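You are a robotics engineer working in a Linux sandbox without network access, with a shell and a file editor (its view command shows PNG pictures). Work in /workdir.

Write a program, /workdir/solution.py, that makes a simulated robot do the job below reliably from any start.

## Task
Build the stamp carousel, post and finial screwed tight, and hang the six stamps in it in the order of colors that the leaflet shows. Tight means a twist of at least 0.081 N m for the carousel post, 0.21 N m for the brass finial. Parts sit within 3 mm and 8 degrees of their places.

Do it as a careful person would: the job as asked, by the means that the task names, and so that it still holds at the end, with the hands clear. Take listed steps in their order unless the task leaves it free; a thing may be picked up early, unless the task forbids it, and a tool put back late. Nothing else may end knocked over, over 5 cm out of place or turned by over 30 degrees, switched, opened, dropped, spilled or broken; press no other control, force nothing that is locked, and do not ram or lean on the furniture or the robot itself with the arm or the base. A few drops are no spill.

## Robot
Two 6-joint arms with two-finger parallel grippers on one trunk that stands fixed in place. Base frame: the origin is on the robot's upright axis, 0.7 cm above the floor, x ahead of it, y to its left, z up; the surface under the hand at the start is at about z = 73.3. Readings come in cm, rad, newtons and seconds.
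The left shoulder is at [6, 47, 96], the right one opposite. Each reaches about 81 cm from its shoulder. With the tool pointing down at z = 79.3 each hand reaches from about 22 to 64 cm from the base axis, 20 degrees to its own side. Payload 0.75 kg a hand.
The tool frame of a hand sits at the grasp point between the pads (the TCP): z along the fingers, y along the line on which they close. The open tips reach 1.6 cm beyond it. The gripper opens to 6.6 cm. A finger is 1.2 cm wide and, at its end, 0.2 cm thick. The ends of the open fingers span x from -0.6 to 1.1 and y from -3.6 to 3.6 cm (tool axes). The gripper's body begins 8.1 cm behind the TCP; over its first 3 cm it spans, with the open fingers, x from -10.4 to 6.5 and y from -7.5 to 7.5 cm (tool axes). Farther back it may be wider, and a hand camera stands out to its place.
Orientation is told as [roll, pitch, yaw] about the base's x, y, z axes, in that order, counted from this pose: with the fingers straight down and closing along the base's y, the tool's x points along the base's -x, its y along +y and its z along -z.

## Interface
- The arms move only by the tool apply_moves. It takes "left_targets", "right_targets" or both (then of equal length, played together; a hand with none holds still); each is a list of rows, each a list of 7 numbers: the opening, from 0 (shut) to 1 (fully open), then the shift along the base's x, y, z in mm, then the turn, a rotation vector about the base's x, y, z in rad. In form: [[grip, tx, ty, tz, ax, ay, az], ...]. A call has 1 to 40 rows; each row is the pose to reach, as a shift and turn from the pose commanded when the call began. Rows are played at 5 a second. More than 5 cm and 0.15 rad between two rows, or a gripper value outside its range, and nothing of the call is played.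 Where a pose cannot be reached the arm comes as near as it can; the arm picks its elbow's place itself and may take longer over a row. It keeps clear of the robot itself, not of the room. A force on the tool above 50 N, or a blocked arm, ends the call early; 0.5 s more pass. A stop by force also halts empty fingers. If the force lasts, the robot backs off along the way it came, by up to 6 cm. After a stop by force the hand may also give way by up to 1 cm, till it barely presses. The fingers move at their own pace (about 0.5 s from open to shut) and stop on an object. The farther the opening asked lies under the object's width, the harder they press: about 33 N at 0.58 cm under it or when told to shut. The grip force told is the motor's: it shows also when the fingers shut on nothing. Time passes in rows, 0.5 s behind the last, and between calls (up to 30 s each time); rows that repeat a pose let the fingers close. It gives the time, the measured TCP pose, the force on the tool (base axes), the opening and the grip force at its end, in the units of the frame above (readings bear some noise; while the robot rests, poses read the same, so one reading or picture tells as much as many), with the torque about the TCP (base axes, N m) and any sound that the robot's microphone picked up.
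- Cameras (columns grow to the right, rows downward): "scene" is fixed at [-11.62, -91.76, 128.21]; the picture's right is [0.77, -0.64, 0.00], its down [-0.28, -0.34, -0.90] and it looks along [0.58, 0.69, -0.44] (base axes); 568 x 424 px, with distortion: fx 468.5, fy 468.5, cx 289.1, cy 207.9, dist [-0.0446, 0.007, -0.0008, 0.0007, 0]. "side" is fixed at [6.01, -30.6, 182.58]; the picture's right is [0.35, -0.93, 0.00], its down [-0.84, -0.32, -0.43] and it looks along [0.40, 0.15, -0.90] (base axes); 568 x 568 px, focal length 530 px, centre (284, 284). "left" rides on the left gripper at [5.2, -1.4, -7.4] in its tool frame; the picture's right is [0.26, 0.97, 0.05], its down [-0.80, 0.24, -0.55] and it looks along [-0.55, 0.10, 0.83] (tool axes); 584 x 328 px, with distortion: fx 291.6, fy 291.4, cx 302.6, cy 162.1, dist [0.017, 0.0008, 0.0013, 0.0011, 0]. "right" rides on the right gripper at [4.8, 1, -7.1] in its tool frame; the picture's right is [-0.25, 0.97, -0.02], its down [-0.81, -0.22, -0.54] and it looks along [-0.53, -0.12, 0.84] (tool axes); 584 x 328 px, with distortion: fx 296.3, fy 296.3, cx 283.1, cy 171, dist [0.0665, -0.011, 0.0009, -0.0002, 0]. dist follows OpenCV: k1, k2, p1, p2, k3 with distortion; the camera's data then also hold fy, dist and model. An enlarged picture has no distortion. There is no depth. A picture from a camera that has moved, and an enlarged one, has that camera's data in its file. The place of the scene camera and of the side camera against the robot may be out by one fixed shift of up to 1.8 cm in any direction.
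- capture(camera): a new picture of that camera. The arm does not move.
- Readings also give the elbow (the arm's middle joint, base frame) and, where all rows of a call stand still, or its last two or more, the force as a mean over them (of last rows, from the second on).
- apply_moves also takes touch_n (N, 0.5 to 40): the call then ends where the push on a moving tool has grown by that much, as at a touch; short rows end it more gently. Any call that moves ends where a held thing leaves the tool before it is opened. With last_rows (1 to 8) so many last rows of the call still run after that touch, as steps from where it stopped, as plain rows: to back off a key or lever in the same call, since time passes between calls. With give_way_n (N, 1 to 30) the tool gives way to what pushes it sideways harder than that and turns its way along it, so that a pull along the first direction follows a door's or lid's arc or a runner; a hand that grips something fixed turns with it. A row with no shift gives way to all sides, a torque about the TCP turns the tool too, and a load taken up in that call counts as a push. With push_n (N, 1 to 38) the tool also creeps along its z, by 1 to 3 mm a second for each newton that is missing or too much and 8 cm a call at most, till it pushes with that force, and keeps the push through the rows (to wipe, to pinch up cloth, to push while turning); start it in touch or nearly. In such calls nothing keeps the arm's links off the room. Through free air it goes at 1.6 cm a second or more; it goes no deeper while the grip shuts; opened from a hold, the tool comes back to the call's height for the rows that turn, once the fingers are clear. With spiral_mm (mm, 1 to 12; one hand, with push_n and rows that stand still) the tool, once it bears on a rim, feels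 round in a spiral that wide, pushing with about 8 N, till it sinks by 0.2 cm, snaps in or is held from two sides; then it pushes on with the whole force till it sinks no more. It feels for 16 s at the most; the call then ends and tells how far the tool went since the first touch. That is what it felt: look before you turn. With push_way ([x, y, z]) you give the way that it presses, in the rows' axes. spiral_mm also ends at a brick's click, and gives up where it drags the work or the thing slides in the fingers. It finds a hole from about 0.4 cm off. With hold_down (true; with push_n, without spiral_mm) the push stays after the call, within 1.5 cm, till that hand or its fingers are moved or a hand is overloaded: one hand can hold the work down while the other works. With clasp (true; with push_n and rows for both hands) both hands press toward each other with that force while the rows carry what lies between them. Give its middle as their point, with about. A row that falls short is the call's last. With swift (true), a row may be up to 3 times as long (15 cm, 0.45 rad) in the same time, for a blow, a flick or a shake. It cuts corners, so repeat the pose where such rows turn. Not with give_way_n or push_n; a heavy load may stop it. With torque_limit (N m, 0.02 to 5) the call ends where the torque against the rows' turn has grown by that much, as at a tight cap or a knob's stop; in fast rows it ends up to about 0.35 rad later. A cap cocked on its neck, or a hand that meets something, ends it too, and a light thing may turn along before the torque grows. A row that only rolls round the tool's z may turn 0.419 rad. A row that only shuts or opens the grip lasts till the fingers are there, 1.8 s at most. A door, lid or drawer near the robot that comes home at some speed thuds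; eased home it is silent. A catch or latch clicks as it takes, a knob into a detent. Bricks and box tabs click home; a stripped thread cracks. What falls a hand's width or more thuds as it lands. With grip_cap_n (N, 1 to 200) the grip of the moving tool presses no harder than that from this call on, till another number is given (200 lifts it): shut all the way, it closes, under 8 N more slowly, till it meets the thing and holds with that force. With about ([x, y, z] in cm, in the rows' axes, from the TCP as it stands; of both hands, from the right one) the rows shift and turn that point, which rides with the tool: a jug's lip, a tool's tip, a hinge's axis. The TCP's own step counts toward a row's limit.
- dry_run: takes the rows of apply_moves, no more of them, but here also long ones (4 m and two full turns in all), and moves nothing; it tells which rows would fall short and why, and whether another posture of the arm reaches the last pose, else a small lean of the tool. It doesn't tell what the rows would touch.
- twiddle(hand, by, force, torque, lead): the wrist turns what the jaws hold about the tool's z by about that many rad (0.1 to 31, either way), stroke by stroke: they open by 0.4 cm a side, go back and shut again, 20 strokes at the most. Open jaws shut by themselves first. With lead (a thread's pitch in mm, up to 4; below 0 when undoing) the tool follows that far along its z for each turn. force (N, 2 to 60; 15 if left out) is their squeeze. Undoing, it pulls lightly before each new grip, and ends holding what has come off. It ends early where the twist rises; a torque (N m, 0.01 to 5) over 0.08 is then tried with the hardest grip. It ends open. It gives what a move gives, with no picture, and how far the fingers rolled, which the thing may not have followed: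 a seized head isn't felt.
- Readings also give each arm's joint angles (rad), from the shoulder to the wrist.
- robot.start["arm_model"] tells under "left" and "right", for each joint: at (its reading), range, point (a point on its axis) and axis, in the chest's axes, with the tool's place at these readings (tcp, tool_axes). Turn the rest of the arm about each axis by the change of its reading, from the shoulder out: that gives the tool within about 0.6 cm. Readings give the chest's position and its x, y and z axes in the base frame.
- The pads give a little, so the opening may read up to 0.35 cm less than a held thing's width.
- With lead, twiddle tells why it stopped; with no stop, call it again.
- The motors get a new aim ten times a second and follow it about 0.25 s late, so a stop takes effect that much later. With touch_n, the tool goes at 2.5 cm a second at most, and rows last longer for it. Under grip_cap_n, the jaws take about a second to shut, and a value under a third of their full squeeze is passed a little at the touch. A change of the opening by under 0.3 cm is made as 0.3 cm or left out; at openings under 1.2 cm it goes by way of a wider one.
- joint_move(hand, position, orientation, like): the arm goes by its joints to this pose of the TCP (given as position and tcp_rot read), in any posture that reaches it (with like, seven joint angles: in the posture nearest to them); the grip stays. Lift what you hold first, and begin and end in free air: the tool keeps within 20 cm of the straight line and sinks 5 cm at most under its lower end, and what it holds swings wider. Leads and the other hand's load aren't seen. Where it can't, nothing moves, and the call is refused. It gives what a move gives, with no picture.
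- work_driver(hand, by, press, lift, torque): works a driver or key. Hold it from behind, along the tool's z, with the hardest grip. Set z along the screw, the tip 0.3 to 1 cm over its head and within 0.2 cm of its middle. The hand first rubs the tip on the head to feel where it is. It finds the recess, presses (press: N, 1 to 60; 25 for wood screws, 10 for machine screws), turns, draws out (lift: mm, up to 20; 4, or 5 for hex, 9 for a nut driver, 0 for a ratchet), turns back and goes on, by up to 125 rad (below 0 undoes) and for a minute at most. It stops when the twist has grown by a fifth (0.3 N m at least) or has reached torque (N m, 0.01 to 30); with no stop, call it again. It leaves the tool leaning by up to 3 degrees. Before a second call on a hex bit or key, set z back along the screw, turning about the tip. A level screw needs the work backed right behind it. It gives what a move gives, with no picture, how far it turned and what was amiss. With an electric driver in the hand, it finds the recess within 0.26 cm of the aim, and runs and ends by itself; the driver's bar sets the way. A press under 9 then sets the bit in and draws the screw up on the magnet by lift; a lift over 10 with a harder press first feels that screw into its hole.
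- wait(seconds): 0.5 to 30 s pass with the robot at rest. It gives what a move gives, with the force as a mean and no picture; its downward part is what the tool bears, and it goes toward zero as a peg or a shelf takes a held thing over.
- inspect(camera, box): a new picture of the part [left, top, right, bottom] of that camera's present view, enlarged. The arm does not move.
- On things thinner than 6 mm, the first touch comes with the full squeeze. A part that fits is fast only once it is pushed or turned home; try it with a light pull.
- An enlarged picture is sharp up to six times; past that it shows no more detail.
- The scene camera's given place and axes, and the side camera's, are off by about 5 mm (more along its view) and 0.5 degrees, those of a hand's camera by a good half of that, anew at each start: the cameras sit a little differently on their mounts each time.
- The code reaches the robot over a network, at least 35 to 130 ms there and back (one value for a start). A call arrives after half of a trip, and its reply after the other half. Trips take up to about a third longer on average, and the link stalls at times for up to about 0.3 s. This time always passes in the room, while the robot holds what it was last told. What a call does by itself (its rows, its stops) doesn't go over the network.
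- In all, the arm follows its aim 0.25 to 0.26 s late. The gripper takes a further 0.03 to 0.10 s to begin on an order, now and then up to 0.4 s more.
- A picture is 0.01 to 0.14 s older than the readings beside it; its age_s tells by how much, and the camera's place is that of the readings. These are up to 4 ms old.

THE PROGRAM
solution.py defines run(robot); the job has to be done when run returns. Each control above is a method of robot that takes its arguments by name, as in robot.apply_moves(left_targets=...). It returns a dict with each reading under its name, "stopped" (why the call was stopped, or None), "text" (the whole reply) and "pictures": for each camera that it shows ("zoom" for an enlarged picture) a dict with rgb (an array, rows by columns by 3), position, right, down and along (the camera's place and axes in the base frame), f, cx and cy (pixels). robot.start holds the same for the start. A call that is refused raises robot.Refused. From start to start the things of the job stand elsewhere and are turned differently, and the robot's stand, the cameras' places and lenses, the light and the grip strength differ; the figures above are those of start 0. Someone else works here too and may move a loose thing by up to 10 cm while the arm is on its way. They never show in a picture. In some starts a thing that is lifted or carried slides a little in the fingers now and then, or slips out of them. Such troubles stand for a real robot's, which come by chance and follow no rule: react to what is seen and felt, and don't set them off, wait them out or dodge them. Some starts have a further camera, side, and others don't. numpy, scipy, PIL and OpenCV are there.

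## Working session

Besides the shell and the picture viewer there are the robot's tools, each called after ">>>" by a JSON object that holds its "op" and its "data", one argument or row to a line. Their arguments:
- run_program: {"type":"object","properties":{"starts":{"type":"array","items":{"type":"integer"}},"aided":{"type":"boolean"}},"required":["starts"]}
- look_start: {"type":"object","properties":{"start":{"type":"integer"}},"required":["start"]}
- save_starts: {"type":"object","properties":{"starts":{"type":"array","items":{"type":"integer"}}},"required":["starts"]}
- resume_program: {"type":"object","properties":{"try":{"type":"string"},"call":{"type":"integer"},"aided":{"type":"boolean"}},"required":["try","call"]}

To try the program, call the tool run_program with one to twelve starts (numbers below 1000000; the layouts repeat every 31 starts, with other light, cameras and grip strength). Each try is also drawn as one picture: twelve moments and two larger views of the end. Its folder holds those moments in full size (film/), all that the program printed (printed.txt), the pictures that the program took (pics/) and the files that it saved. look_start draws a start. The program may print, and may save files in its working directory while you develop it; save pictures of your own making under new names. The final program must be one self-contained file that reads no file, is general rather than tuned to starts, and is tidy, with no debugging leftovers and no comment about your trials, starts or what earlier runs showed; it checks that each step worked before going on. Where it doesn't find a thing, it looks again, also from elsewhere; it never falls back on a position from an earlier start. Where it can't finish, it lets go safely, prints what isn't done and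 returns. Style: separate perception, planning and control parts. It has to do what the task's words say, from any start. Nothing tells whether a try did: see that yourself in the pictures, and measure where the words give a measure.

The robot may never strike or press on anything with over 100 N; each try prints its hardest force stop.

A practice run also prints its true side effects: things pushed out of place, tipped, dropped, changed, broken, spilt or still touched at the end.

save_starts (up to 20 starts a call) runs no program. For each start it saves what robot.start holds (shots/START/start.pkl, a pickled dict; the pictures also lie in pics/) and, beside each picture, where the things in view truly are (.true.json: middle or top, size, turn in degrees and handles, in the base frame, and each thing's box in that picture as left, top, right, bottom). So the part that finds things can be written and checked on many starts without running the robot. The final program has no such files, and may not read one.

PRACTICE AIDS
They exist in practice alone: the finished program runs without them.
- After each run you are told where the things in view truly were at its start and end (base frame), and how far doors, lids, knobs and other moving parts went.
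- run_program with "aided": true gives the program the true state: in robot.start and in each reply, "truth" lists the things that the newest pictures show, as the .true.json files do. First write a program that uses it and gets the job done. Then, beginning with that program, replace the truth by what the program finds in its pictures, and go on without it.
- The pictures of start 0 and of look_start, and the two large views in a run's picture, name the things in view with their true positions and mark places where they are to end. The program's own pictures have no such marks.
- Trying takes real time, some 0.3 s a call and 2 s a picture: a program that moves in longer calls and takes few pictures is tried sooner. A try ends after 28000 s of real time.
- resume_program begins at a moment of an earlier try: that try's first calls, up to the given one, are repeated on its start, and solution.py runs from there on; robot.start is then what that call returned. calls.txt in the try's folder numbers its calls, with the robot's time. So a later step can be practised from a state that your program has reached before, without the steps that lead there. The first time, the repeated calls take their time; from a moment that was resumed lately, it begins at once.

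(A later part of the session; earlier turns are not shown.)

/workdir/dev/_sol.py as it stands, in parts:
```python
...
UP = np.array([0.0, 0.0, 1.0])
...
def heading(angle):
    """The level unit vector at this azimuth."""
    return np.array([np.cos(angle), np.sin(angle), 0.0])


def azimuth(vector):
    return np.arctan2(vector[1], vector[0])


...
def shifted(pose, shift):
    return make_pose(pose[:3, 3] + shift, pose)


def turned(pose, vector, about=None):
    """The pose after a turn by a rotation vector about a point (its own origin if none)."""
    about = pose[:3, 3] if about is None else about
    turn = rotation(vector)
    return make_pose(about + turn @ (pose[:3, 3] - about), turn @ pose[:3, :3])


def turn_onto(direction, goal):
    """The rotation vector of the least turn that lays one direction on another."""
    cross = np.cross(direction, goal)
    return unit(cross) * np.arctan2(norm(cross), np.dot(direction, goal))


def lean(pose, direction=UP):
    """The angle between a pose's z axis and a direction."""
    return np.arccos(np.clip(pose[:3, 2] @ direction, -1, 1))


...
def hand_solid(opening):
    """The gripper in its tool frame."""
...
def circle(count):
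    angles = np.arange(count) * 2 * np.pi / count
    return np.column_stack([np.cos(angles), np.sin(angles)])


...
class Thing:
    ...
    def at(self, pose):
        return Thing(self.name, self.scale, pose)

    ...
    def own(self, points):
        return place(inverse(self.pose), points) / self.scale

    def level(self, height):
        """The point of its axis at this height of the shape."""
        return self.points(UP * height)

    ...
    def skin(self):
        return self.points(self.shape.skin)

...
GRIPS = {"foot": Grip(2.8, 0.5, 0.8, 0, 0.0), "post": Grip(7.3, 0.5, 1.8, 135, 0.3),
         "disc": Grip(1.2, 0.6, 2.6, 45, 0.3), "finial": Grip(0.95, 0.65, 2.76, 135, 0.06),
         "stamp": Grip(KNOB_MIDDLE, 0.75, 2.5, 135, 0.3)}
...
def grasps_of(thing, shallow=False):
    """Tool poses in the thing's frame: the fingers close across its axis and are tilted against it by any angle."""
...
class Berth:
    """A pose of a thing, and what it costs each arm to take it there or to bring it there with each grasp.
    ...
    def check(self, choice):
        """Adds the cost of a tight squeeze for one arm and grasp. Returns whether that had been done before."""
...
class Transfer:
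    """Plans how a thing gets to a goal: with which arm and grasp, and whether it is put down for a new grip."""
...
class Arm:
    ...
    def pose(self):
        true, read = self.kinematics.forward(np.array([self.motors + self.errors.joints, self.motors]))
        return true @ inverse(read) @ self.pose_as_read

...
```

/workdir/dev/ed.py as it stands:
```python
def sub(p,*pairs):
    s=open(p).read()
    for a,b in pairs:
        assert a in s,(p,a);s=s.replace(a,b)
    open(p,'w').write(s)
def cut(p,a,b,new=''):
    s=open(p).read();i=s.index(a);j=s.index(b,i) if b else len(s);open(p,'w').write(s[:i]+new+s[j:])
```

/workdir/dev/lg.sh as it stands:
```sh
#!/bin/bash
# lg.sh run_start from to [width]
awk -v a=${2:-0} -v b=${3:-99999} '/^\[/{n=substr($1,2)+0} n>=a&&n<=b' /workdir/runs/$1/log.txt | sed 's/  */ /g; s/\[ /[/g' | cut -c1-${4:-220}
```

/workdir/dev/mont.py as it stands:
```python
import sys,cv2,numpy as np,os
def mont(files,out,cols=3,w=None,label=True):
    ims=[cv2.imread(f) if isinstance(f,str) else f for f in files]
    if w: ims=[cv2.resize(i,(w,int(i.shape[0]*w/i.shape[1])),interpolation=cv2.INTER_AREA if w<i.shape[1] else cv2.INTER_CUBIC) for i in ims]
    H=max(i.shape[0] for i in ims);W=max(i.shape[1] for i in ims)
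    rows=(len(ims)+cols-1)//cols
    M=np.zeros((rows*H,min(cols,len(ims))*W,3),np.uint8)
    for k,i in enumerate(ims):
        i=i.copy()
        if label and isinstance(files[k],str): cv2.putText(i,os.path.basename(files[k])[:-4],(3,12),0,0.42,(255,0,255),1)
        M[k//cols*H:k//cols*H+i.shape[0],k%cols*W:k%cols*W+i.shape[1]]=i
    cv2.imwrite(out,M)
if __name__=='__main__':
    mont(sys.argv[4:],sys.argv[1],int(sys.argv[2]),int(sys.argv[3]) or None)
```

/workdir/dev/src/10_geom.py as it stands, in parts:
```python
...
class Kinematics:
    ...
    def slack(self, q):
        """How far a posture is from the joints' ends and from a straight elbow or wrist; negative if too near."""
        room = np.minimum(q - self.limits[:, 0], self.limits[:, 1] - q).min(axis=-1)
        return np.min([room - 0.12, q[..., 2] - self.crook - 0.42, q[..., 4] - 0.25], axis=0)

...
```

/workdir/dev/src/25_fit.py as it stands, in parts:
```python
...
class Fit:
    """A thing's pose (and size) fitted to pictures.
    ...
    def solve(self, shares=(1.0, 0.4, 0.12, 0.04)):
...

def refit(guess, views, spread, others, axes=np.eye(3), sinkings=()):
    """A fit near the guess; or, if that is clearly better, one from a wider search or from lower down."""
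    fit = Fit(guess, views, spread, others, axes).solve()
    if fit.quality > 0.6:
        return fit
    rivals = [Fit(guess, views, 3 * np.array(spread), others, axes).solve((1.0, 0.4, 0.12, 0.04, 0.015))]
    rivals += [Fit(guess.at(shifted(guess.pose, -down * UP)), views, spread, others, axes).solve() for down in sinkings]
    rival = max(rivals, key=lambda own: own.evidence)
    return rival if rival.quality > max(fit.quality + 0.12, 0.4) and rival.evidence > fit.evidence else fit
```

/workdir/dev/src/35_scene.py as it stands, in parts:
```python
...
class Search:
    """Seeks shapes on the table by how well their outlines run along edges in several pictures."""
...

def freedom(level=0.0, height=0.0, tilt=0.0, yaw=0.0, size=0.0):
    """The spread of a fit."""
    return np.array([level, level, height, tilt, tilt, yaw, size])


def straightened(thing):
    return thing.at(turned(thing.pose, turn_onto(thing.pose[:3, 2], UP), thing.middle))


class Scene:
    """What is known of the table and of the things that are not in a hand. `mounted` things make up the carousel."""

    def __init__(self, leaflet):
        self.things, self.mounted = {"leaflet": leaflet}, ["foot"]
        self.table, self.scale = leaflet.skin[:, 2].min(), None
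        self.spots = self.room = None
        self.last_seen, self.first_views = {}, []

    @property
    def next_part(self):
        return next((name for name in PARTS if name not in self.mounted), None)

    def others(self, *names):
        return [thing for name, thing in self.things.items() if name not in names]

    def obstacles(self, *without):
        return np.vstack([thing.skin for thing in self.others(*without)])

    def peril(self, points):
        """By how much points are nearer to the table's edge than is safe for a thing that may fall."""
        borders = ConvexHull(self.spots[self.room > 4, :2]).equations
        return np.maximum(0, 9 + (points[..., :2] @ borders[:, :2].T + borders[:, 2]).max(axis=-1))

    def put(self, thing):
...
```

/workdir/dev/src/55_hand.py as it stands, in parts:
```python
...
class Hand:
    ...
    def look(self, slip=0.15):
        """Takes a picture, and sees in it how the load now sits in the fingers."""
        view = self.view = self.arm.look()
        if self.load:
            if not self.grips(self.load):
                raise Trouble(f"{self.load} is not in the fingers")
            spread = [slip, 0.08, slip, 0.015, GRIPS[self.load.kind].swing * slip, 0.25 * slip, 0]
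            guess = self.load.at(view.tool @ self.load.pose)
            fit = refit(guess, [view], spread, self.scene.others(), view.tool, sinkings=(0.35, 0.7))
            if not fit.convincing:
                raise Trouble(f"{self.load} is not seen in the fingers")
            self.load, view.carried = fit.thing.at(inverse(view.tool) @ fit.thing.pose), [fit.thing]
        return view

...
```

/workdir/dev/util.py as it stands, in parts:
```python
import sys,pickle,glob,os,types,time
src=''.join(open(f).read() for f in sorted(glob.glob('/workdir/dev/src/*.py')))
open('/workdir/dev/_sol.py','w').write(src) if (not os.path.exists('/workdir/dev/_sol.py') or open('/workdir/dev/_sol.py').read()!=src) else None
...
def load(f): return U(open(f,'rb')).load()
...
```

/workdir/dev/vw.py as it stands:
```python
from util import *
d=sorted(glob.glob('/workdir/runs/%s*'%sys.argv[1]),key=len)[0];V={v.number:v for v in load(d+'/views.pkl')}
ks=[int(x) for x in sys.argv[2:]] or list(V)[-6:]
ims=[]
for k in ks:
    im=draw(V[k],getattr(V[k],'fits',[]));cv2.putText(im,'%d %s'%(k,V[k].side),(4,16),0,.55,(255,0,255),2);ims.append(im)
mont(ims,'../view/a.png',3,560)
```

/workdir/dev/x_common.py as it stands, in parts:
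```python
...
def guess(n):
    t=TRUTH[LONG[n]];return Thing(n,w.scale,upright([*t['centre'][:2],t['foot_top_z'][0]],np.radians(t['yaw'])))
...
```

View /workdir/view/a.png

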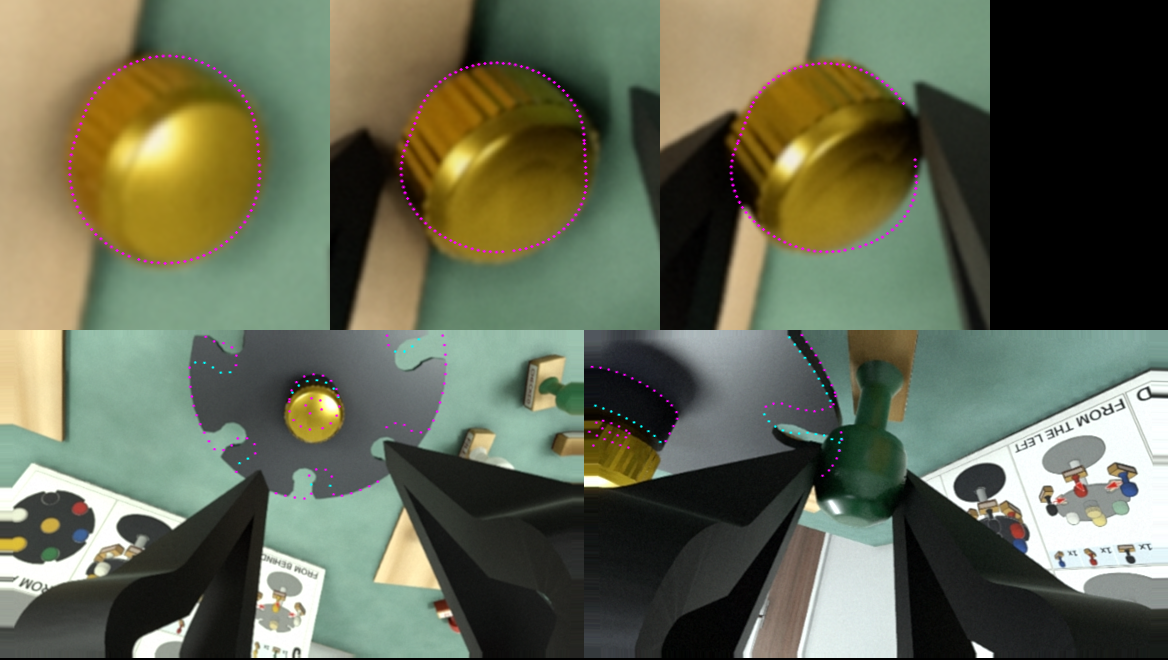

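```bash
cd /workdir/dev && cat > /tmp/e4.py <<'EOF'
import sys;sys.path.insert(0,'/workdir/dev')
from ed import *
p='/workdir/dev/src/25_fit.py'
cut(p,'def refit',None,'''def freedom(level=0.0, height=0.0, tilt=0.0, yaw=0.0, size=0.0):
    """The spread of a fit."""
    return np.array([level, level, height, tilt, tilt, yaw, size])


def straightened(thing):
    return thing.at(turned(thing.pose, turn_onto(thing.pose[:3, 2], UP), thing.middle))


def look_alikes(thing):
    """Other poses in which the thing has much the same outline, and how much more they are free to turn."""
    if thing.kind == "disc":
        return [(turned(thing.pose, yaw * thing.pose[:3, 2]), freedom(yaw=0.05)) for yaw in (-0.4, -0.2, 0.2, 0.4)]
    if thing.kind == "finial":
        turns = [thing.pose[:3, :3] @ heading(k * np.pi / 4) * 0.5 for k in range(8)]
        return [(turned(thing.pose, turn, thing.middle), freedom(tilt=0.15)) for turn in turns]
    return []


def refit(guess, views, spread, others, axes=np.eye(3), sinkings=()):
    """A fit near the guess; or, if that is clearly better, one from a wider search, lower down or otherwise turned."""
    fit, rivals = Fit(guess, views, spread, others, axes).solve(), []
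    if fit.quality < 0.8:
        rivals += [Fit(guess.at(pose), views, spread + more, others, axes).solve() for pose, more in look_alikes(guess)]
    if fit.quality < 0.6:
        rivals.append(Fit(guess, views, 3 * spread, others, axes).solve((1.0, 0.4, 0.12, 0.04, 0.015)))
        rivals += [Fit(guess.at(shifted(guess.pose, -down * UP)), views, spread, others, axes).solve()
                   for down in sinkings]
    rival = max([fit, *rivals], key=lambda own: own.evidence)
    return rival if rival.quality > max(fit.quality + 0.12, 0.4) else fit


''')
cut('/workdir/dev/src/35_scene.py','def freedom','class Scene')
sub('/workdir/dev/src/55_hand.py',('spread = [slip, 0.08, slip, 0.015, GRIPS[self.load.kind].swing * slip, 0.25 * slip, 0]','spread = np.array([slip, 0.08, slip, 0.015, GRIPS[self.load.kind].swing * slip, 0.25 * slip, 0])'))
EOF
python3 /tmp/e4.py; cat > t17.py <<'EOF'
from util import *
cv2.setNumThreads(1)
for d in sorted(glob.glob('/workdir/runs/034_start*'))+sorted(glob.glob('/workdir/runs/030_start*')):
    V=[v for v in load(d+'/views.pkl') if getattr(v,'fits',None) and v.fits[0].name=='finial'];out=d[-8:]
    for v in V: v.carried=[]
    for vs,sp in (([V[0]],freedom(.5,.15,0,.06)),(V[:2],freedom(.2,.2,0,.04)),([V[2]],freedom(.2,.3,.02,.04)),([V[3]],freedom(.2,.3,.02,.04))):
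        g=vs[-1].fits[0];f=Fit(g,vs,sp).solve();R=[Fit(g.at(p),vs,sp+m).solve() for p,m in look_alikes(g)];r=max(R,key=lambda x:x.evidence)
        out+=' | %.2f %.2f %2d/%4d'%(f.quality,r.quality,np.degrees(lean(r.thing.pose)),np.degrees(azimuth(r.thing.pose[:3,2])))
    print(out)
EOF
OMP_NUM_THREADS=1 python3 t17.py
cat > t18.py <<'EOF'
from util import *
def mp(sc,A):
    im=cv2.cvtColor(cv2.resize((np.minimum(sc.room,8)*15+60*(sc.room>0)).astype(np.uint8).reshape(64,112),None,fx=4,fy=4,interpolation=0),8)
    def px(p): return tuple(((p[:2]-Search.CORNER)/.3)[::-1].astype(int))
    for p in sc.obstacles(): cv2.circle(im,px(p),0,(0,255,255))
    for a in A:
        for r in (50,60,70): cv2.circle(im,px(a.kinematics.shoulder),int(r/.3),(255,100,0))
    return im[::-1,::-1]
IM=[]
for r in ('034_start23','034_start9'):
    F=sorted(glob.glob('/workdir/runs/%s/ck_*.pkl'%r),key=lambda f:int(f[:-4].split('_')[-1]));print([os.path.basename(f) for f in F]);job,T=load(F[7]);IM.append(mp(job.scene,job.arms))
IM+=[cv2.imread('/workdir/shots/%d/pics/%s'%(n,[f for f in sorted(os.listdir('/workdir/shots/%d/pics'%n)) if f.endswith('scene.png')][0]))[60:380] for n in (23,9)]
mont(IM,'../view/a.png',2,560)
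EOF
python3 t18.py
```

```text
_start13 | 0.79 0.70 38/ 176 | 0.82 0.78  4/ -33 | 0.82 0.88 13/  70 | 0.73 0.73 30/ -29
_start14 | 0.68 0.88 30/ 100 | 0.55 0.72 36/ 100 | 0.40 0.83 35/  91 | 0.40 0.74 35/-109
_start17 | 0.74 0.78 20/ 156 | 0.76 0.72  6/  32 | 0.82 0.92 15/  79 | 0.81 0.79 27/  -8
_start23 | 0.91 0.88  3/ -16 | 0.61 0.69  5/   0 | 0.54 0.49  6/   5 | 0.60 0.56 23/-127
_start30 | 0.78 0.70 36/ -77 | 0.77 0.77  4/   9 | 0.84 0.89 14/  87 | 0.71 0.73 29/ -21
4_start4 | 0.77 0.73 23/ 148 | 0.72 0.71  5/  -3 | 0.94 0.91  8/ -29 | 0.92 0.82 31/  -1
4_start5 | 0.80 0.76 12/  30 | 0.70 0.72 26/-162 | 0.85 0.87  9/ -31 | 0.79 0.78 20/-120
4_start9 | 0.75 0.74  9/  10 | 0.70 0.69  6/   0 | 0.80 0.86 13/  64 | 0.70 0.76 17/-105
0_start0 | 0.73 0.78 17/-171 | 0.75 0.72  4/   8 | 0.82 0.81 26/ 175 | 0.84 0.89 29/ -16
0_start1 | 0.70 0.83 21/ 158 | 0.66 0.68  7/  23 | 0.79 0.82 15/ 153 | 0.75 0.83 15/-104
0_start2 | 0.70 0.79  0/-158 | 0.58 0.75  5/-158 | 0.91 0.88  1/  72 | 0.94 0.92 12/ -89
0_start3 | 0.74 0.81 24/-132 | 0.73 0.73  4/  15 | 0.91 0.84  8/   0 | 0.80 0.77 29/ -16
0_start4 | 0.76 0.77  7/-159 | 0.76 0.74  4/   0 | 0.92 0.94  8/ -29 | 0.92 0.89  6/ 135
0_start6 | 0.86 0.86  8/  -8 | 0.78 0.77  5/ -23 | 0.85 0.90 13/  57 | 0.77 0.78 36/  20
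['ck_1.pkl', 'ck_68.pkl', 'ck_139.pkl', 'ck_301.pkl', 'ck_376.pkl', 'ck_654.pkl', 'ck_934.pkl', 'ck_1211.pkl', 'ck_1248.pkl', 'ck_1288.pkl', 'ck_1331.pkl']
['ck_1.pkl', 'ck_71.pkl', 'ck_118.pkl', 'ck_258.pkl', 'ck_286.pkl', 'ck_461.pkl', 'ck_598.pkl', 'ck_681.pkl', 'ck_743.pkl', 'ck_784.pkl', 'ck_1064.pkl']
```

View /workdir/view/a.png

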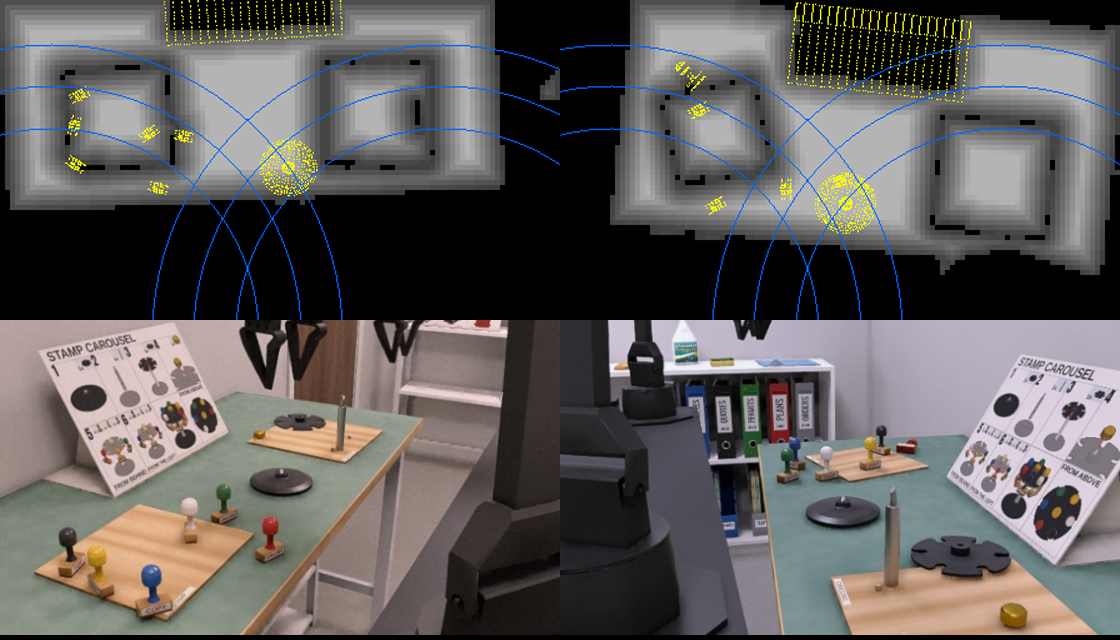

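```bash
cd /workdir/dev && cat src/40_plan.py; sed -n '/^class Kinematics/,$p' src/10_geom.py | grep -n "def slack" -A14; cat > /tmp/v.py <<'EOF'
import sys;sys.path.insert(0,'/workdir/dev')
from util import *
job,T=load('/workdir/runs/034_start9/ck_784.pkl');sc=job.scene;t=sc.things['red'];K=job.arms[0].kinematics
print(t.level(5.4),t.level(1),t.pose[:3,2],sc.table,t.skin[:,2].min(),list(sc.things),sc.mounted)
for sh in (False,True):
  for op in (4.2,3.6):
    X=Transfer(sc,job.arms,t,grasps_of(t,sh));X.opening=op;B=Berth(X,t.pose,X.LIFT);tools=t.pose@X.grasps
    low=(tools[:,2,:3]@hand_solid(op).corners.T).min(1)+tools[:,2,3]-B.floor;sl=K.slack(B.postures[0]).min(0)
    print(sh,op,np.isfinite(B.costs).sum(),'best low among reachable',np.sort(low[sl>0])[::-1][:5])
    for g in np.argsort(-np.where(sl>0,low,-9))[:2]: B.check((0,g));print('   ',tools[g][:3,2],tools[g][:3,1],B.postures[0,0,g],sl[g],B.costs[0,g],180-np.degrees(lean(X.grasps[g])))
EOF
python3 /tmp/v.py; for n in 4 5 13 17 30; do grep -c HOP ../runs/034_start$n/log.txt; done
```

```text
# ======================================================================================
# Planning: free ways for an arm
# ======================================================================================

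def hand_points(kinematics, posture, opening=FULL_OPENING):
    """Points all over a hand and its forearm, for the other arm to keep away from."""
    corners = np.vstack([hand_solid(opening).corners, HAND_CAMERA.corners]).reshape(-1, 4, 3)
    pairs = (corners[:, None] + corners[:, :, None]).reshape(-1, 3) / 2
    forearm = np.linspace(*kinematics.elbow_and_wrist(posture), 10)[:, None] + box(*[(-2, 2)] * 3)
    return np.vstack([place(kinematics.forward(posture), np.unique(pairs, axis=0)), forearm.reshape(-1, 3)])


class Planner:
    """Clearances and routes for one arm with its fingers at one opening; `load` is posed in the tool frame."""

    MARGIN, LEAST_MARGIN = 2.5, 0.8
    STAND_FRONT, STAND_TOP = 16.0, 94.0

    def __init__(self, kinematics, obstacles, floor, opening=FULL_OPENING, load=None):
        self.kinematics, self.obstacles, self.floor, self.load = kinematics, obstacles, floor, load
        self.solids = (hand_solid(round(opening, 1)), HAND_CAMERA)
        self.corners = np.vstack([solid.corners for solid in self.solids] + ([load.skin] if load else []))

    def clearance(self, posture):
        pose = self.kinematics.forward(posture)
        corners = place(pose, self.corners)
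        gaps = [6.0, (corners[:, 2] + (self.corners[:, 2] > 0)).min() - self.floor,
                np.maximum(corners[:, 0] - self.STAND_FRONT, corners[:, 2] - self.STAND_TOP).min()]
        if len(self.obstacles):
            elbow, wrist = self.kinematics.elbow_and_wrist(posture)
            shares = np.clip((self.obstacles - elbow) @ (wrist - elbow) / self.kinematics.forearm ** 2, 0, 1)
            gaps.append(norm(self.obstacles - elbow - shares[:, None] * (wrist - elbow)).min() - 4.0)
            near = place(inverse(pose), self.obstacles)
            near = near[((near > self.corners.min(axis=0) - 4) & (near < self.corners.max(axis=0) + 4)).all(axis=1)]
            if len(near):
                gaps += [solid.distance(near).min() for solid in self.solids]
                if self.load:
                    gaps.append(self.load.shape.solid.distance(self.load.own(near)).min())
        return min(gaps)

    def allows(self, posture, margin):
        return self.kinematics.slack(posture) > 0 and self.clearance(posture) > margin

    def route(self, start, goal):
        """The shortest of some arched ways between two postures that is free; None if none is."""
        first, last = (self.clearance(posture) - 0.2 for posture in (start, goal))
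        ways = [self._chain([start, *rise, *fall[::-1], goal])
                for rise in self._exits(start) for fall in self._exits(goal)]
        for margin, way in itertools.product((self.MARGIN, self.LEAST_MARGIN), sorted(ways, key=len)):
            tools = self.kinematics.forward(way)[:, :3, 3]
            needed = np.minimum(first + 0.25 * np.maximum(0, norm(tools - tools[0]) - 3),
                                last + 0.25 * np.maximum(0, norm(tools - tools[-1]) - 3))
            order = np.argsort(np.arange(len(way)) % 7, kind="stable")
            if all(self.clearance(way[k]) >= min(needed[k], margin) for k in order):
                return way[1:]
        return None

    def _exits(self, posture):
        """Ways to leave a posture: directly, upward, backward, or drawn in toward the shoulder."""
        pose = self.kinematics.forward(posture)
        back, inward = -pose[:3, 2], unit((self.kinematics.shoulder - pose[:3, 3]) * [1, 1, 0])
        exits = [[]]
        for shifts in ([4 * UP], [9 * UP], [15 * UP], [22 * UP], [8 * UP + 8 * inward], [7 * back, 7 * back + 12 * UP],
                       [6 * UP, 8 * UP + 16 * inward], [12 * UP, 18 * UP + 14 * inward]):
            postures = self.kinematics.solve(np.array([shifted(pose, shift) for shift in shifts]))
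            if self.kinematics.slack(postures).min() > -0.05:
                exits.append(list(postures))
        return exits

    def _chain(self, postures):
        chain = [postures[0]]
        for a, b in zip(postures, postures[1:]):
            chain += list(np.linspace(a, b, 2 + int(norm((b - a) * [50, 50, 35, 20, 20, 10]) / 1.5))[1:])
        return np.array(chain)


49:    def slack(self, q):
50-        """How far a posture is from the joints' ends and from a straight elbow or wrist; negative if too near."""
51-        room = np.minimum(q - self.limits[:, 0], self.limits[:, 1] - q).min(axis=-1)
52-        return np.min([room - 0.12, q[..., 2] - self.crook - 0.42, q[..., 4] - 0.25], axis=0)
53-
54-    def jacobian(self, q, point):
55-        """Shift of a point of the tool's frame, and turn of the tool, for a small turn of each joint."""
56-        here, moved = self.forward(q), self.forward(q + 1e-5 * np.eye(6))
57-        shift = moved[:, :3, :3] @ point + moved[:, :3, 3] - place(here, point)
58-        return np.hstack([shift, rotation_vector(moved[:, :3, :3] @ here[:3, :3].T)]).T / 1e-5
59-
60-
[70.51 30.09 75.53] [67.28 26.69 75.34] [0.69 0.72 0.04] 74.65419859971378 74.18583753903918 ['leaflet', 'foot', 'post', 'disc', 'finial', 'red', 'blue', 'green', 'yellow', 'white', 'black'] ['foot', 'post', 'disc', 'finial', 'green', 'yellow', 'white', 'black']
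False 4.2 0 best low among reachable [-0.48 -0.55 -0.55 -0.58 -0.59]
    [ 0.39 -0.32 -0.87] [ 0.61 -0.61  0.5 ] [ 0.19  1.09  0.86  0.36  0.76 -2.36] 0.014176705288101332 inf 89.99999999999999
    [ 0.51 -0.17 -0.84] [-0.61  0.61 -0.5 ] [0.24 1.03 1.01 0.09 0.54 1.03] 0.0759282338570132 inf 101.25
False 3.6 0 best low among reachable [-0.34 -0.4  -0.41 -0.43 -0.44]
    [ 0.39 -0.32 -0.87] [ 0.61 -0.61  0.5 ] [ 0.19  1.09  0.86  0.36  0.76 -2.36] 0.014176705288101332 inf 89.99999999999999
    [ 0.51 -0.17 -0.84] [-0.61  0.61 -0.5 ] [0.24 1.03 1.01 0.09 0.54 1.03] 0.0759282338570132 inf 101.25
True 4.2 0 best low among reachable [-0.02 -0.02 -0.08 -0.09 -0.12]
    [ 0.43 -0.09 -0.9 ] [-0.66  0.65 -0.38] [ 0.26  1.08  0.83 -0.04  0.77  1.12] 0.017435798045744133 inf 101.25
    [ 0.43 -0.09 -0.9 ] [ 0.66 -0.65  0.38] [ 0.27  1.07  0.86 -0.04  0.75 -2.  ] 0.029550534429186315 inf 101.25
True 3.6 0 best low among reachable [ 0.1   0.09  0.03  0.03 -0.01]
    [ 0.43 -0.09 -0.9 ] [-0.66  0.65 -0.38] [ 0.26  1.08  0.83 -0.04  0.77  1.12] 0.017435798045744133 inf 101.25
    [ 0.43 -0.09 -0.9 ] [ 0.66 -0.65  0.38] [ 0.27  1.07  0.86 -0.04  0.75 -2.  ] 0.029550534429186315 inf 101.25
14
15
13
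12
13
```

```bash
cd /workdir/dev && for x in "4 775 798" "17 552 575"; do set -- $x; echo "== $1"; ./lg.sh 034_start$1 $2 $3 120 | grep -v "move err\|settle" | tail -9; done; echo == 5; ./lg.sh 034_start5 900 916 130 | grep -v "settle"| tail -14;  ./lg.sh 034_start5 990 1004 130 | tail -4; ./lg.sh 034_start5 1050 1065 130 | grep -v "^ *[a-z]" | tail -11; ./lg.sh 034_start5 1160 1177 130 | grep "hand\|SITS"
```

```text
== 4
[788] fit q0.74 s0.9 yellow p[46.22 2.73 74.44] lean[-0.35 0.31] yaw1 s0.994 d [0.2 -0.2 0.2] vsT [1 -1 -1] Tyaw 0 tilt 
[792] fit q0.65 s1.8 yellow p[46.25 2.73 74.46] lean[-0.35 0.3 ] yaw1 s0.994 d [0.2 -0. 0.1] vsT [1 -2 -1] Tyaw 0 tilt 0
[795] shut -0.15 right p[46.22 2.82 81.02] lean[5.36 20.92] F[-19.2 -20.3 0.8] M[0.2 -0.22 -0.07] w2.34 g33
[798] fit q0.58 s0.9 yellow p[46.22 2.67 79.27] lean[0.69 1.33] yaw1 s0.994 d [0.5 1.5 -0.2] vsT [2 -2 -2] Tyaw 0 tilt 1
[798] fit q0.65 s0.9 yellow p[46.21 2.67 79.27] lean[1.31 1.11] yaw1 s0.994 d [0.7 1.4 -0.2] vsT [2 -2 -2] Tyaw 0 tilt 1
[798] fit q0.64 s0.9 yellow p[46.22 2.68 79.26] lean[0.6 1.32] yaw1 s0.994 d [0.4 1.6 3.2] vsT [2 -1 -2] Tyaw 0 tilt 1
[798] fit q0.66 s0.9 yellow p[46.22 2.7 79.24] lean[0.8 1.38] yaw0 s0.994 d [0.6 1.8 6.5] vsT [2 -1 -2] Tyaw 0 tilt 1
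[798] in hand [0.35 -0.03 1.17] [-22.4 -0.5 -52.7] w 2.34
[798] TROUBLE the right arm has no free way
== 17
[564] fit q0.74 s0.7 yellow p[41.41 7.69 74.82] lean[0.59 0.71] yaw135 s0.965 d [0.5 0.4 -0.9] vsT [-1 3 1] Tyaw 135 til
[568] fit q0.73 s1.6 yellow p[41.42 7.7 74.81] lean[0.87 0.5 ] yaw136 s0.965 d [0.2 -0. -0.1] vsT [0 3 0] Tyaw 135 tilt 
[572] shut -0.15 right p[41.54 7.75 81.01] lean[17.67 10.7 ] F[-14.8 -23. 1.6] M[-0.07 -0.07 -0.01] w2.26 g33
[575] fit q0.60 s0.8 yellow p[41.43 7.72 79.62] lean[1.21 0.34] yaw136 s0.965 d [-0.2 0.2 -0.6] vsT [0 3 0] Tyaw 135 til
[575] fit q0.58 s0.8 yellow p[41.43 7.72 79.63] lean[1.25 0.26] yaw136 s0.965 d [-0.3 0.1 -0.6] vsT [0 3 0] Tyaw 135 til
[575] fit q0.62 s0.8 yellow p[41.46 7.73 79.58] lean[1.38 0.31] yaw136 s0.965 d [0.2 0.3 2.5] vsT [0 3 -1] Tyaw 135 tilt
[575] fit q0.67 s0.8 yellow p[41.48 7.73 79.56] lean[1.44 0.35] yaw136 s0.965 d [0.4 0.4 5.7] vsT [1 4 -1] Tyaw 135 tilt
[575] in hand [0.42 0.02 0.96] [-21.7 -0.3 -53. ] w 2.26
[575] TROUBLE the right arm has no free way
== 5
[906] fit q0.57 s0.2 red p[31.96 -18.04 84.8 ] lean[-0.18 -0.49] yaw-62 s1.030 d [-0.8 0.6 0.3] vsT [-2 1 2] Tyaw -62 tilt 2
[906] fit q0.62 s0.2 red p[31.82 -17.98 84.82] lean[1.06 -0.95] yaw-60 s1.030 d [-1.5 1. 0.4] vsT [-3 2 2] Tyaw -62 tilt 2
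[906] fit q0.57 s0.2 red p[31.97 -18.05 84.79] lean[-0.04 -0.62] yaw-62 s1.030 d [-0.6 0.5 3.6] vsT [-2 1 1] Tyaw -62 tilt 2
[906] fit q0.25 s0.1 red p[32.04 -18.13 84.07] lean[1.38 -0.81] yaw-62 s1.030 d [0.9 -0.5 -0.1] vsT [-1 0 -6] Tyaw -62 tilt 2
[906] in hand [0.92 0.05 1.3 ] [-40.9 1.2 -40.1] w 2.42
[906] fit q0.67 s0.3 disc p[36.76 -15.69 88.27] lean[-0. -0.] yaw87 s1.030 d [0.1 -0. 0.4] vsT [-3 2 2] Tyaw -153 tilt 0
[908] move err [0.6 0.4 -1.1] left p[31.8 -17.95 91.27] lean[28.06 -30.06] F[-6.2 19.8 1.2] M[-0.13 -0.06 -0.09] w2.42 g34
[912] move err [0.4 -0.9 0.2] left p[30.33 -16.48 93.37] lean[27.82 -30.14] F[6.8 -29.5 -2. ] M[0.42 -0.04 0.2 ] w4.12 g0
[913] move err [-0.6 -0.4 -0.6] left p[28.81 -14.94 95.4 ] lean[27.78 -30.16] F[6.5 -27.5 -0.7] M[0.28 0.14 0.21] w4.12 g0
[914] go left [1.32 0.7 1.1 -0.58 0.69 0.8 ] [0.1 0.4 2.9]
[916] fit q0.75 s1.0 disc p[36.74 -15.65 88.23] lean[-0. -0.] yaw87 s1.030 d [-0.1 0.4 -0.4] vsT [-4 2 2] Tyaw -153 tilt 0
[916] fit q0.70 s0.3 red p[32.27 -18.24 84.09] lean[-0.33 0.11] yaw-62 s1.030 d [1.8 -1.1 -0.5] vsT [-1 1 1] Tyaw -63 tilt 0
[916] SITS False [-2.3 -1.8 -1.2] [-0.1 -0.3 1.2] TRUE tan 0.4 rad 0.1 dz -1.5 yaw 0 tilt 0
[916] TROUBLE the red stamp does not sit well
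[1002] settle True 3 [0.1 -0.2 -0. ]
[1003] shut -0.13 left p[40.71 -3.67 76.52] lean[-3.33 -22.44] F[-8.2 11.1 3.9] M[-0.19 -0.11 0.11] w2.45 g34
[1004] reply apply_moves {} {'stopped': 'stopped in row 8 (left hand): the held thing left the tool; the commanded pose is now the
[1004] TROUBLE the left arm stopped: stopped in row 8 (left hand): the held thing left the tool; the commanded pose is now the mea
[1058] move err [-0.6 0.7 0.4] left p[40.76 -2.51 79.47] lean[-5.72 -34.67] F[-13. 14.4 5.7] M[0.22 0.29 -0.3 ] w4.10 g0
[1059] move err [-0.8 -0. 1.3] left p[40.44 -4.39 77.19] lean[-5.74 -34.78] F[-13.3 16. 5.9] M[0.05 0.37 -0.17] w4.10 g0
[1061] fit q0.64 s1.2 black p[41.4 0.86 75.78] lean[-9.48 -56.36] yaw-10 s1.030 d [-0.1 -0. 0.2] vsT [-4 1 0] Tyaw -9 tilt 87
[1061] settle True 0 [-0.7 -0. 1. ]
[1062] shut -0.12 left p[40.61 -4.44 77.2 ] lean[-5.6 -34.6] F[-15.8 17.4 5.3] M[-0.22 -0.3 0.27] w2.46 g33
[1063] move err [-0.2 -1.1 -1.6] left p[40.59 -4.55 82.05] lean[-5.63 -34.58] F[1.2 -1.3 -8.3] M[-0.19 -0.35 0.2 ] w2.44 g33
[1065] fit q0.11 s0.6 black p[41.47 0.76 80.51] lean[-11.36 -56.01] yaw-11 s1.030 d [-1.2 0.5 -1.1] vsT [-4 9 26] Tyaw -9 tilt 39
[1065] fit q0.19 s0.8 black p[41.48 0.33 81.17] lean[-6.15 -56.96] yaw-6 s1.030 d [2.1 -4.3 2.9] vsT [-1 4 30] Tyaw -9 tilt 39
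[1065] fit q0.15 s0.6 black p[41.54 0.79 80.41] lean[-9.24 -55.86] yaw-9 s1.030 d [0.8 0.9 4.2] vsT [-2 9 27] Tyaw -9 tilt 39
[1065] fit q0.20 s0.4 black p[41.45 0.79 79.7 ] lean[-9.67 -56.38] yaw-10 s1.030 d [-0.3 0.6 -2.7] vsT [-3 9 17] Tyaw -9 tilt 39
[1065] TROUBLE the black stamp is not seen in the fingers
[1161] in hand [0.47 0.11 1.03] [-41.7 1.2 -39.3] w 2.44
[1166] in hand [0.53 0.06 0.85] [-40.5 1.3 -40.5] w 2.44
[1177] SITS False [-0.2 -0.3 -0.2] [-0.1 -0. 7.6] TRUE tan 0.6 rad 0.5 dz -1.5 yaw 1 tilt 0
```

```bash
cd /workdir/dev && ./lg.sh 034_start13 140 214 150 | grep "MOUTH\|turn\|bear\|hand\|settle\|TROU"; ./lg.sh 034_start13 215 330 150 | grep "MOUTH\|turn\|HOP" | head -7; echo; ./lg.sh 034_start14 112 128 140 | grep -v "^ *[a-z]"; ./lg.sh 034_start14 181 183 140
```

```text
[152] settle True 1 [-0.5 0.2 -0.4]
[156] in hand [-0.03 0.06 2.71] [-0.6 0.3 -57.3] w 1.6
[159] in hand [0.04 0.08 2.81] [1.6 0.8 -57.3] w 1.6
[159] MOUTH [-5.2 -1. 38.1] foo[37.5, -9.1, 76.4]/5/0 pos[37.2, -9.1, 87.7]/-4/1
[162] in hand [0.04 0.08 2.79] [1.7 0.8 -57.3] w 1.6
[162] MOUTH [0.2 -1.3 9.6] foo[37.5, -9.1, 76.4]/5/0 pos[37.8, -9.1, 84.8]/-4/1
[167] settle True 4 [0.6 -0.1 0.4]
[168] bear 5.0 moved [-0.1 -0.5 -2.5] right p[37.46 -9.24 88. ] lean[-0.42 -0.15] F[0.9 1.5 8.7] M[-0.15 -0.04 0.02] w1.60 g33
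[172] turn False moved [-2.2 0.6 -2.7] 9 8 6 -1 [2.1 3.9 13.2] foo[37.5, -9.0, 76.4]/4/0 pos[37.5, -9.0, 83.7]/87/0
[174] in hand [-0.01 0.08 2.85] [1.4 0. -57.3] w 1.6
[174] MOUTH [-0.1 -3.8 -2.1] foo[37.5, -9.0, 76.4]/4/0 pos[37.6, -9.0, 83.7]/86/0
[177] settle True 1 [0.1 -0. 0.7]
[178] bear 5.0 moved [0.1 1.1 -1. ] right p[37.39 -8.81 87.92] lean[-0.05 0.21] F[5.6 5.9 13.4] M[-0.39 0.29 0.02] w1.60 g33
[182] turn False moved [-1.1 -2.4 -3.1] 10 0 7 3 [4.5 4.6 17.3] foo[37.6, -8.9, 76.4]/3/0 pos[37.6, -8.9, 83.7]/87/0
[184] in hand [0. 0.07 2.78] [1.1 0.2 -57.3] w 1.6
[184] MOUTH [0.1 -3.5 -2.5] foo[37.6, -8.9, 76.4]/3/0 pos[37.6, -8.9, 83.7]/87/0
[189] settle True 3 [-0.3 -0.2 -1. ]
[190] bear 5.0 moved [-0.3 0.3 -1.2] right p[37.33 -8.84 87.64] lean[-0.19 -0.11] F[-9.9 -10.7 7.9] M[0.28 -0.19 -0.04] w1.60 g33
[194] turn False moved [-0.8 -0.8 -1.5] 9 7 4 4 [-5.2 -6.9 9. ] foo[37.6, -8.8, 76.4]/1/0 pos[37.6, -8.8, 83.6]/88/0
[196] in hand [0.01 0.08 2.71] [1. 0.1 -57.3] w 1.6
[196] MOUTH [-0.3 -3.2 -2.9] foo[37.6, -8.8, 76.4]/1/0 pos[37.6, -8.8, 83.6]/87/0
[206] settle False 8 [-0.4 -0. 1.1]
[207] bear 5.0 moved [-0.2 -1. -3.6] right p[37.3 -8.82 87.52] lean[-0.39 -0.53] F[-1.4 -1.4 16.3] M[0.14 -0.31 -0.01] w1.60 g33
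[211] turn False moved [-0.7 -0.4 -1.5] 3 3 5 9 [-1.6 -1.9 14. ] foo[37.6, -8.7, 76.4]/1/0 pos[37.6, -8.7, 83.6]/88/0
[213] in hand [0.02 0.08 2.61] [0.6 -0.1 -57.3] w 1.6
[213] MOUTH [-0.2 -3.4 -2.9] foo[37.6, -8.7, 76.4]/1/0 pos[37.6, -8.7, 83.6]/87/0
[214] TROUBLE the thread of the post does not catch
[276] HOP post right tilt 0 cost 0.5 [37.19 -8.8 78.05] True
[291] MOUTH [-4. 0.8 40.5] foo[37.6, -8.7, 76.4]/1/0 pos[37.4, -8.5, 87.8]/-1/0
[294] MOUTH [-0.8 0. 9.9] foo[37.6, -8.7, 76.4]/1/0 pos[37.8, -8.6, 84.8]/-1/0
[306] turn False moved [-3.6 -0.5 -3.2] 3 7 9 -2 [-0.7 1.3 6.9] foo[37.6, -8.7, 76.4]/1/0 pos[37.6, -8.7, 83.7]/89/0
[308] MOUTH [-0.4 -3.8 -2.1] foo[37.6, -8.7, 76.4]/1/0 pos[37.6, -8.7, 83.7]/88/0
[318] turn False moved [-0.6 0.3 -1. ] 3 6 12 9 [4. 5.3 14.4] foo[37.7, -8.3, 76.4]/0/0 pos[37.7, -8.3, 83.6]/88/0
[320] MOUTH [0.5 -0.6 -4.2] foo[37.7, -8.3, 76.4]/0/0 pos[37.7, -8.3, 83.6]/88/0

[113] go right [0. 0.58 0.8 0. 2.01 0. ] [0. 0. -1.8]
[116] go right [-0.09 -0.39 2.03 0. 1.4 -0. ] [0.1 -0.8 0.5]
[116] accept 1 foot [0.8 0.47 0.09]
[116] accept 1 disc [0.67 0.09 0.05]
[116] accept 5 stamp [0.57 0.56 0.53 0.52 0.45 0.38 0.31 0.2 0.2 ]
[116] accept 0 post [0.4 0.18 0.17]
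[116] accept 1 finial [0.47 0.18 0.15]
[116] accept 0 disc [0.67 0.09 0.05]
[116] accept 1 stamp [0.57 0.56 0.53 0.52 0.45 0.38 0.31 0.2 0.2 ]
[116] accept 1 post [0.4 0.18 0.17]
[116] accept 0 finial [0.47 0.18 0.15]
[116] SURVEY missing [] table 74.0 s 1.0557908579360435 
[118] go right [0.76 0.77 1.15 0.26 1.08 -1.05] [-0.1 -0.6 0.3]
[120] fit q0.79 s0.5 foot p[43.94 -3.43 73.98] lean[0. 0.] yaw0 s1.056 d [1.1 -1.2 -0.2] vsT [0 -3 1] Tyaw 140 tilt 0
[121] move err [-0.3 -1.4 1.7] right p[44.02 -4.33 81.45] lean[-2.26 15.42] F[-15.1 -15.5 3.3] M[-0.25 0.22 0.11] w1.80 g0
[122] move err [0.1 0.5 1.2] right p[43.94 -3.33 78.51] lean[-2.35 15.43] F[-15.2 -14.7 3.2] M[-0.28 0.21 0.14] w1.80 g0
[124] fit q0.76 s0.9 foot p[43.92 -3.42 73.99] lean[0. 0.] yaw1 s1.056 d [-0.2 0.1 0. ] vsT [0 -3 1] Tyaw 140 tilt 0
[124] settle True 0 [0.3 0.3 1.1]
[125] move err [1. 1.1 2.8] right p[44.04 -3.21 78.34] lean[-2.03 15.64] F[-6.9 -6.5 4.5] M[-0.3 0.21 0.11] w1.80 g0
[126] move err [-0.1 1.7 2. ] right p[44.03 -3.04 78.6 ] lean[-2.02 15.7 ] F[-5. -3.8 -5.5] M[0.18 -0.3 -0.04] w1.80 g0
[127] shut -0.08 right p[43.96 -3. 78.6 ] lean[-1.98 15.59] F[6.4 5.9 -0.2] M[-0.17 0.34 0.06] w0.76 g33
[128] reply apply_moves {} {'stopped': 'stopped in row 4 (right hand): the held thing left the tool; the commanded pose is now the measured 
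[128] TROUBLE the right arm stopped: stopped in row 4 (right hand): the held thing left the tool; the commanded pose is now the measured one
[181] go left [0.89 0.75 1.22 0.11 0.76 -0.25] [0.6 -0.2 1. ]
[183] fit q0.04 s0.6 foot p[43.92 -3.1 74.06] lean[0. 0.] yaw-3 s1.056 d [0.7 1.8 0.2] vsT [-75 -38 2] Tyaw 132 tilt 0
[183] fit q0.08 s0.6 foot p[44.92 -2.25 73.89] lean[0. 0.] yaw-3 s1.056 d [10.6 10.3 -1.5] vsT [-65 -29 0] Tyaw 132 tilt 0
[183] TROUBLE the foot is not where it was seen
```

```bash
cd /workdir/dev && ./lg.sh 034_start13 162 174 150 | grep "fit";  ./lg.sh 034_start13 308 320 150 | grep "fit"; python3 vw.py 034_start13 162 174 320; for d in ../runs/034_start* ../runs/030_start*; do grep -h "MOUTH\|turn" $d/log.txt | grep -A1 "turn" | grep -B1 MOUTH | grep -v "^--" | sed 's/  */ /g; s/\[ /[/g' | awk '/turn/{z=$7} /MOUTH/{printf "%s %s %s dz %s | ",$3,$4,$5,z}'; echo; done
```

```text
[162] fit q0.54 s0.9 post p[37.33 -9.26 79.17] lean[1.53 -0.43] yaw172 s0.948 d [0. -0. 0.2] vsT [-3 -2 4] Tyaw -4 tilt 1
[162] fit q0.57 s0.9 post p[37.56 -9.3 79.05] lean[-0.2 -0.09] yaw169 s0.948 d [0.5 -0.1 -1. ] vsT [-3 -2 3] Tyaw -4 tilt 1
[162] fit q0.57 s0.9 post p[37.55 -9.3 79.04] lean[-0.25 -0.11] yaw172 s0.948 d [0.4 -0.1 2.3] vsT [-3 -2 3] Tyaw -4 tilt 1
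[162] fit q0.55 s0.9 post p[37.55 -9.29 79. ] lean[-0.4 -0.08] yaw172 s0.948 d [0.1 -0. 5.4] vsT [-3 -2 3] Tyaw -4 tilt 1
[162] fit q0.80 s0.7 foot p[37.24 -9.18 75.27] lean[0. 0.] yaw-0 s0.948 d [0.1 0. 0. ] vsT [-3 -1 3] Tyaw 5 tilt 0
[174] fit q0.64 s0.9 post p[37.17 -9.34 77.96] lean[0.59 1.55] yaw-99 s0.948 d [0.2 -0.4 -0.6] vsT [-4 -2 3] Tyaw 86 tilt 0
[174] fit q0.82 s0.3 foot p[37.21 -9.02 75.24] lean[0. 0.] yaw-0 s0.948 d [-0.3 1.6 -0.3] vsT [-3 0 3] Tyaw 4 tilt 0
[308] fit q0.63 s0.9 post p[37.19 -9.03 77.9 ] lean[0.5 1.59] yaw-96 s0.948 d [0.3 -0.1 -0.2] vsT [-4 -2 3] Tyaw 88 tilt 0
[308] fit q0.80 s0.3 foot p[37.23 -8.71 75.2 ] lean[0. 0.] yaw-16 s0.948 d [-0.9 1. -0.2] vsT [-4 0 3] Tyaw 1 tilt 0
[320] fit q0.72 s0.9 post p[37.33 -8.4 77.7 ] lean[0.08 -0.72] yaw-96 s0.948 d [-0.4 0.2 -0.9] vsT [-4 -2 2] Tyaw 88 tilt 0
[320] fit q0.83 s0.3 foot p[37.31 -8.37 75.19] lean[0. 0.] yaw-16 s0.948 d [0.8 3.5 -0.1] vsT [-4 -1 3] Tyaw 0 tilt 0
[-0.1 -3.8 -2.1] dz -2.7] | [0.1 -3.5 -2.5] dz -3.1] | [-0.3 -3.2 -2.9] dz -1.5] | [-0.2 -3.4 -2.9] dz -1.5] | [-0.4 -3.8 -2.1] dz -3.2] | [0.5 -0.6 -4.2] dz -1. | [0.2 1.6 41.4] dz -1. | [0.2 -1.7 -2.2] dz -1.5] | 
[-0.8 -3.3 -4.1] dz -3.7] | [-0.1 -0.9 -5.6] dz -1.1] | [-1. 3.5 43. dz -0.5] | [0.5 -3.5 2.2] dz -0.4] | 
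[0.3 -0.1 -4.3] dz -1.3] | [2.3 2.3 40.6] dz -1.8] | [-0.3 -0.7 -2.3] dz -1.2] | 
[-0.8 -0.3 -3.5] dz -2.9] | [-1.8 -2.1 39.9] dz -3.1] | [-1. -0.6 -0.3] dz -1.7] | 
[-0. -1.4 -3.7] dz -1.1] | [-0.2 4.1 39. dz -1.7] | [-0.8 -1.4 -1.2] dz -1.4] | 
[0.7 -0.7 -3.6] dz -1.] | [3.6 3.4 41.5] dz -0.2] | [0.6 -0.5 -1.1] dz -1.1] | 
[0.3 -0.9 -3.7] dz -1.2] | [1.6 3. 41.1] dz 0.3] | [0.2 -0.5 -1.6] dz -1.4] | 
[0.2 -1. -4. dz -0.9] | [-1.5 1.7 36.7] dz 0. | [0.8 0.3 -1.4] dz -0.9] | 
[0.1 -0.5 -4.4] dz -2. | [-1.3 2.2 40.8] dz 1.1] | [0.6 -0.8 -2.5] dz -0.5] | 
[0.2 -0.8 -3. dz -2.1] | [-2.6 0.2 39.1] dz 4.1] | [0.5 -0.8 -2.2] dz -1.7] | 
[-0.3 -1.4 -2.6] dz -1.9] | [-0.6 -0.5 40. dz -1.3] | [-0.2 -1.5 -2.6] dz -0.9] | 
[0.1 -0.5 -3.6] dz -1.5] | [0.3 0.1 38.6] dz 0.5] | [0.3 -0.4 -2.1] dz -0.4] | 
[0.3 -0.4 -3.9] dz -1. | [-0.9 -0.4 40.7] dz -0.1] | [0.5 -0.1 -1. dz -1. | 
[0.8 -0.6 -3.9] dz -1. | [1. -1. 38.9] dz 1.4] | [0.1 -1. -1.3] dz -1.6] | 
```

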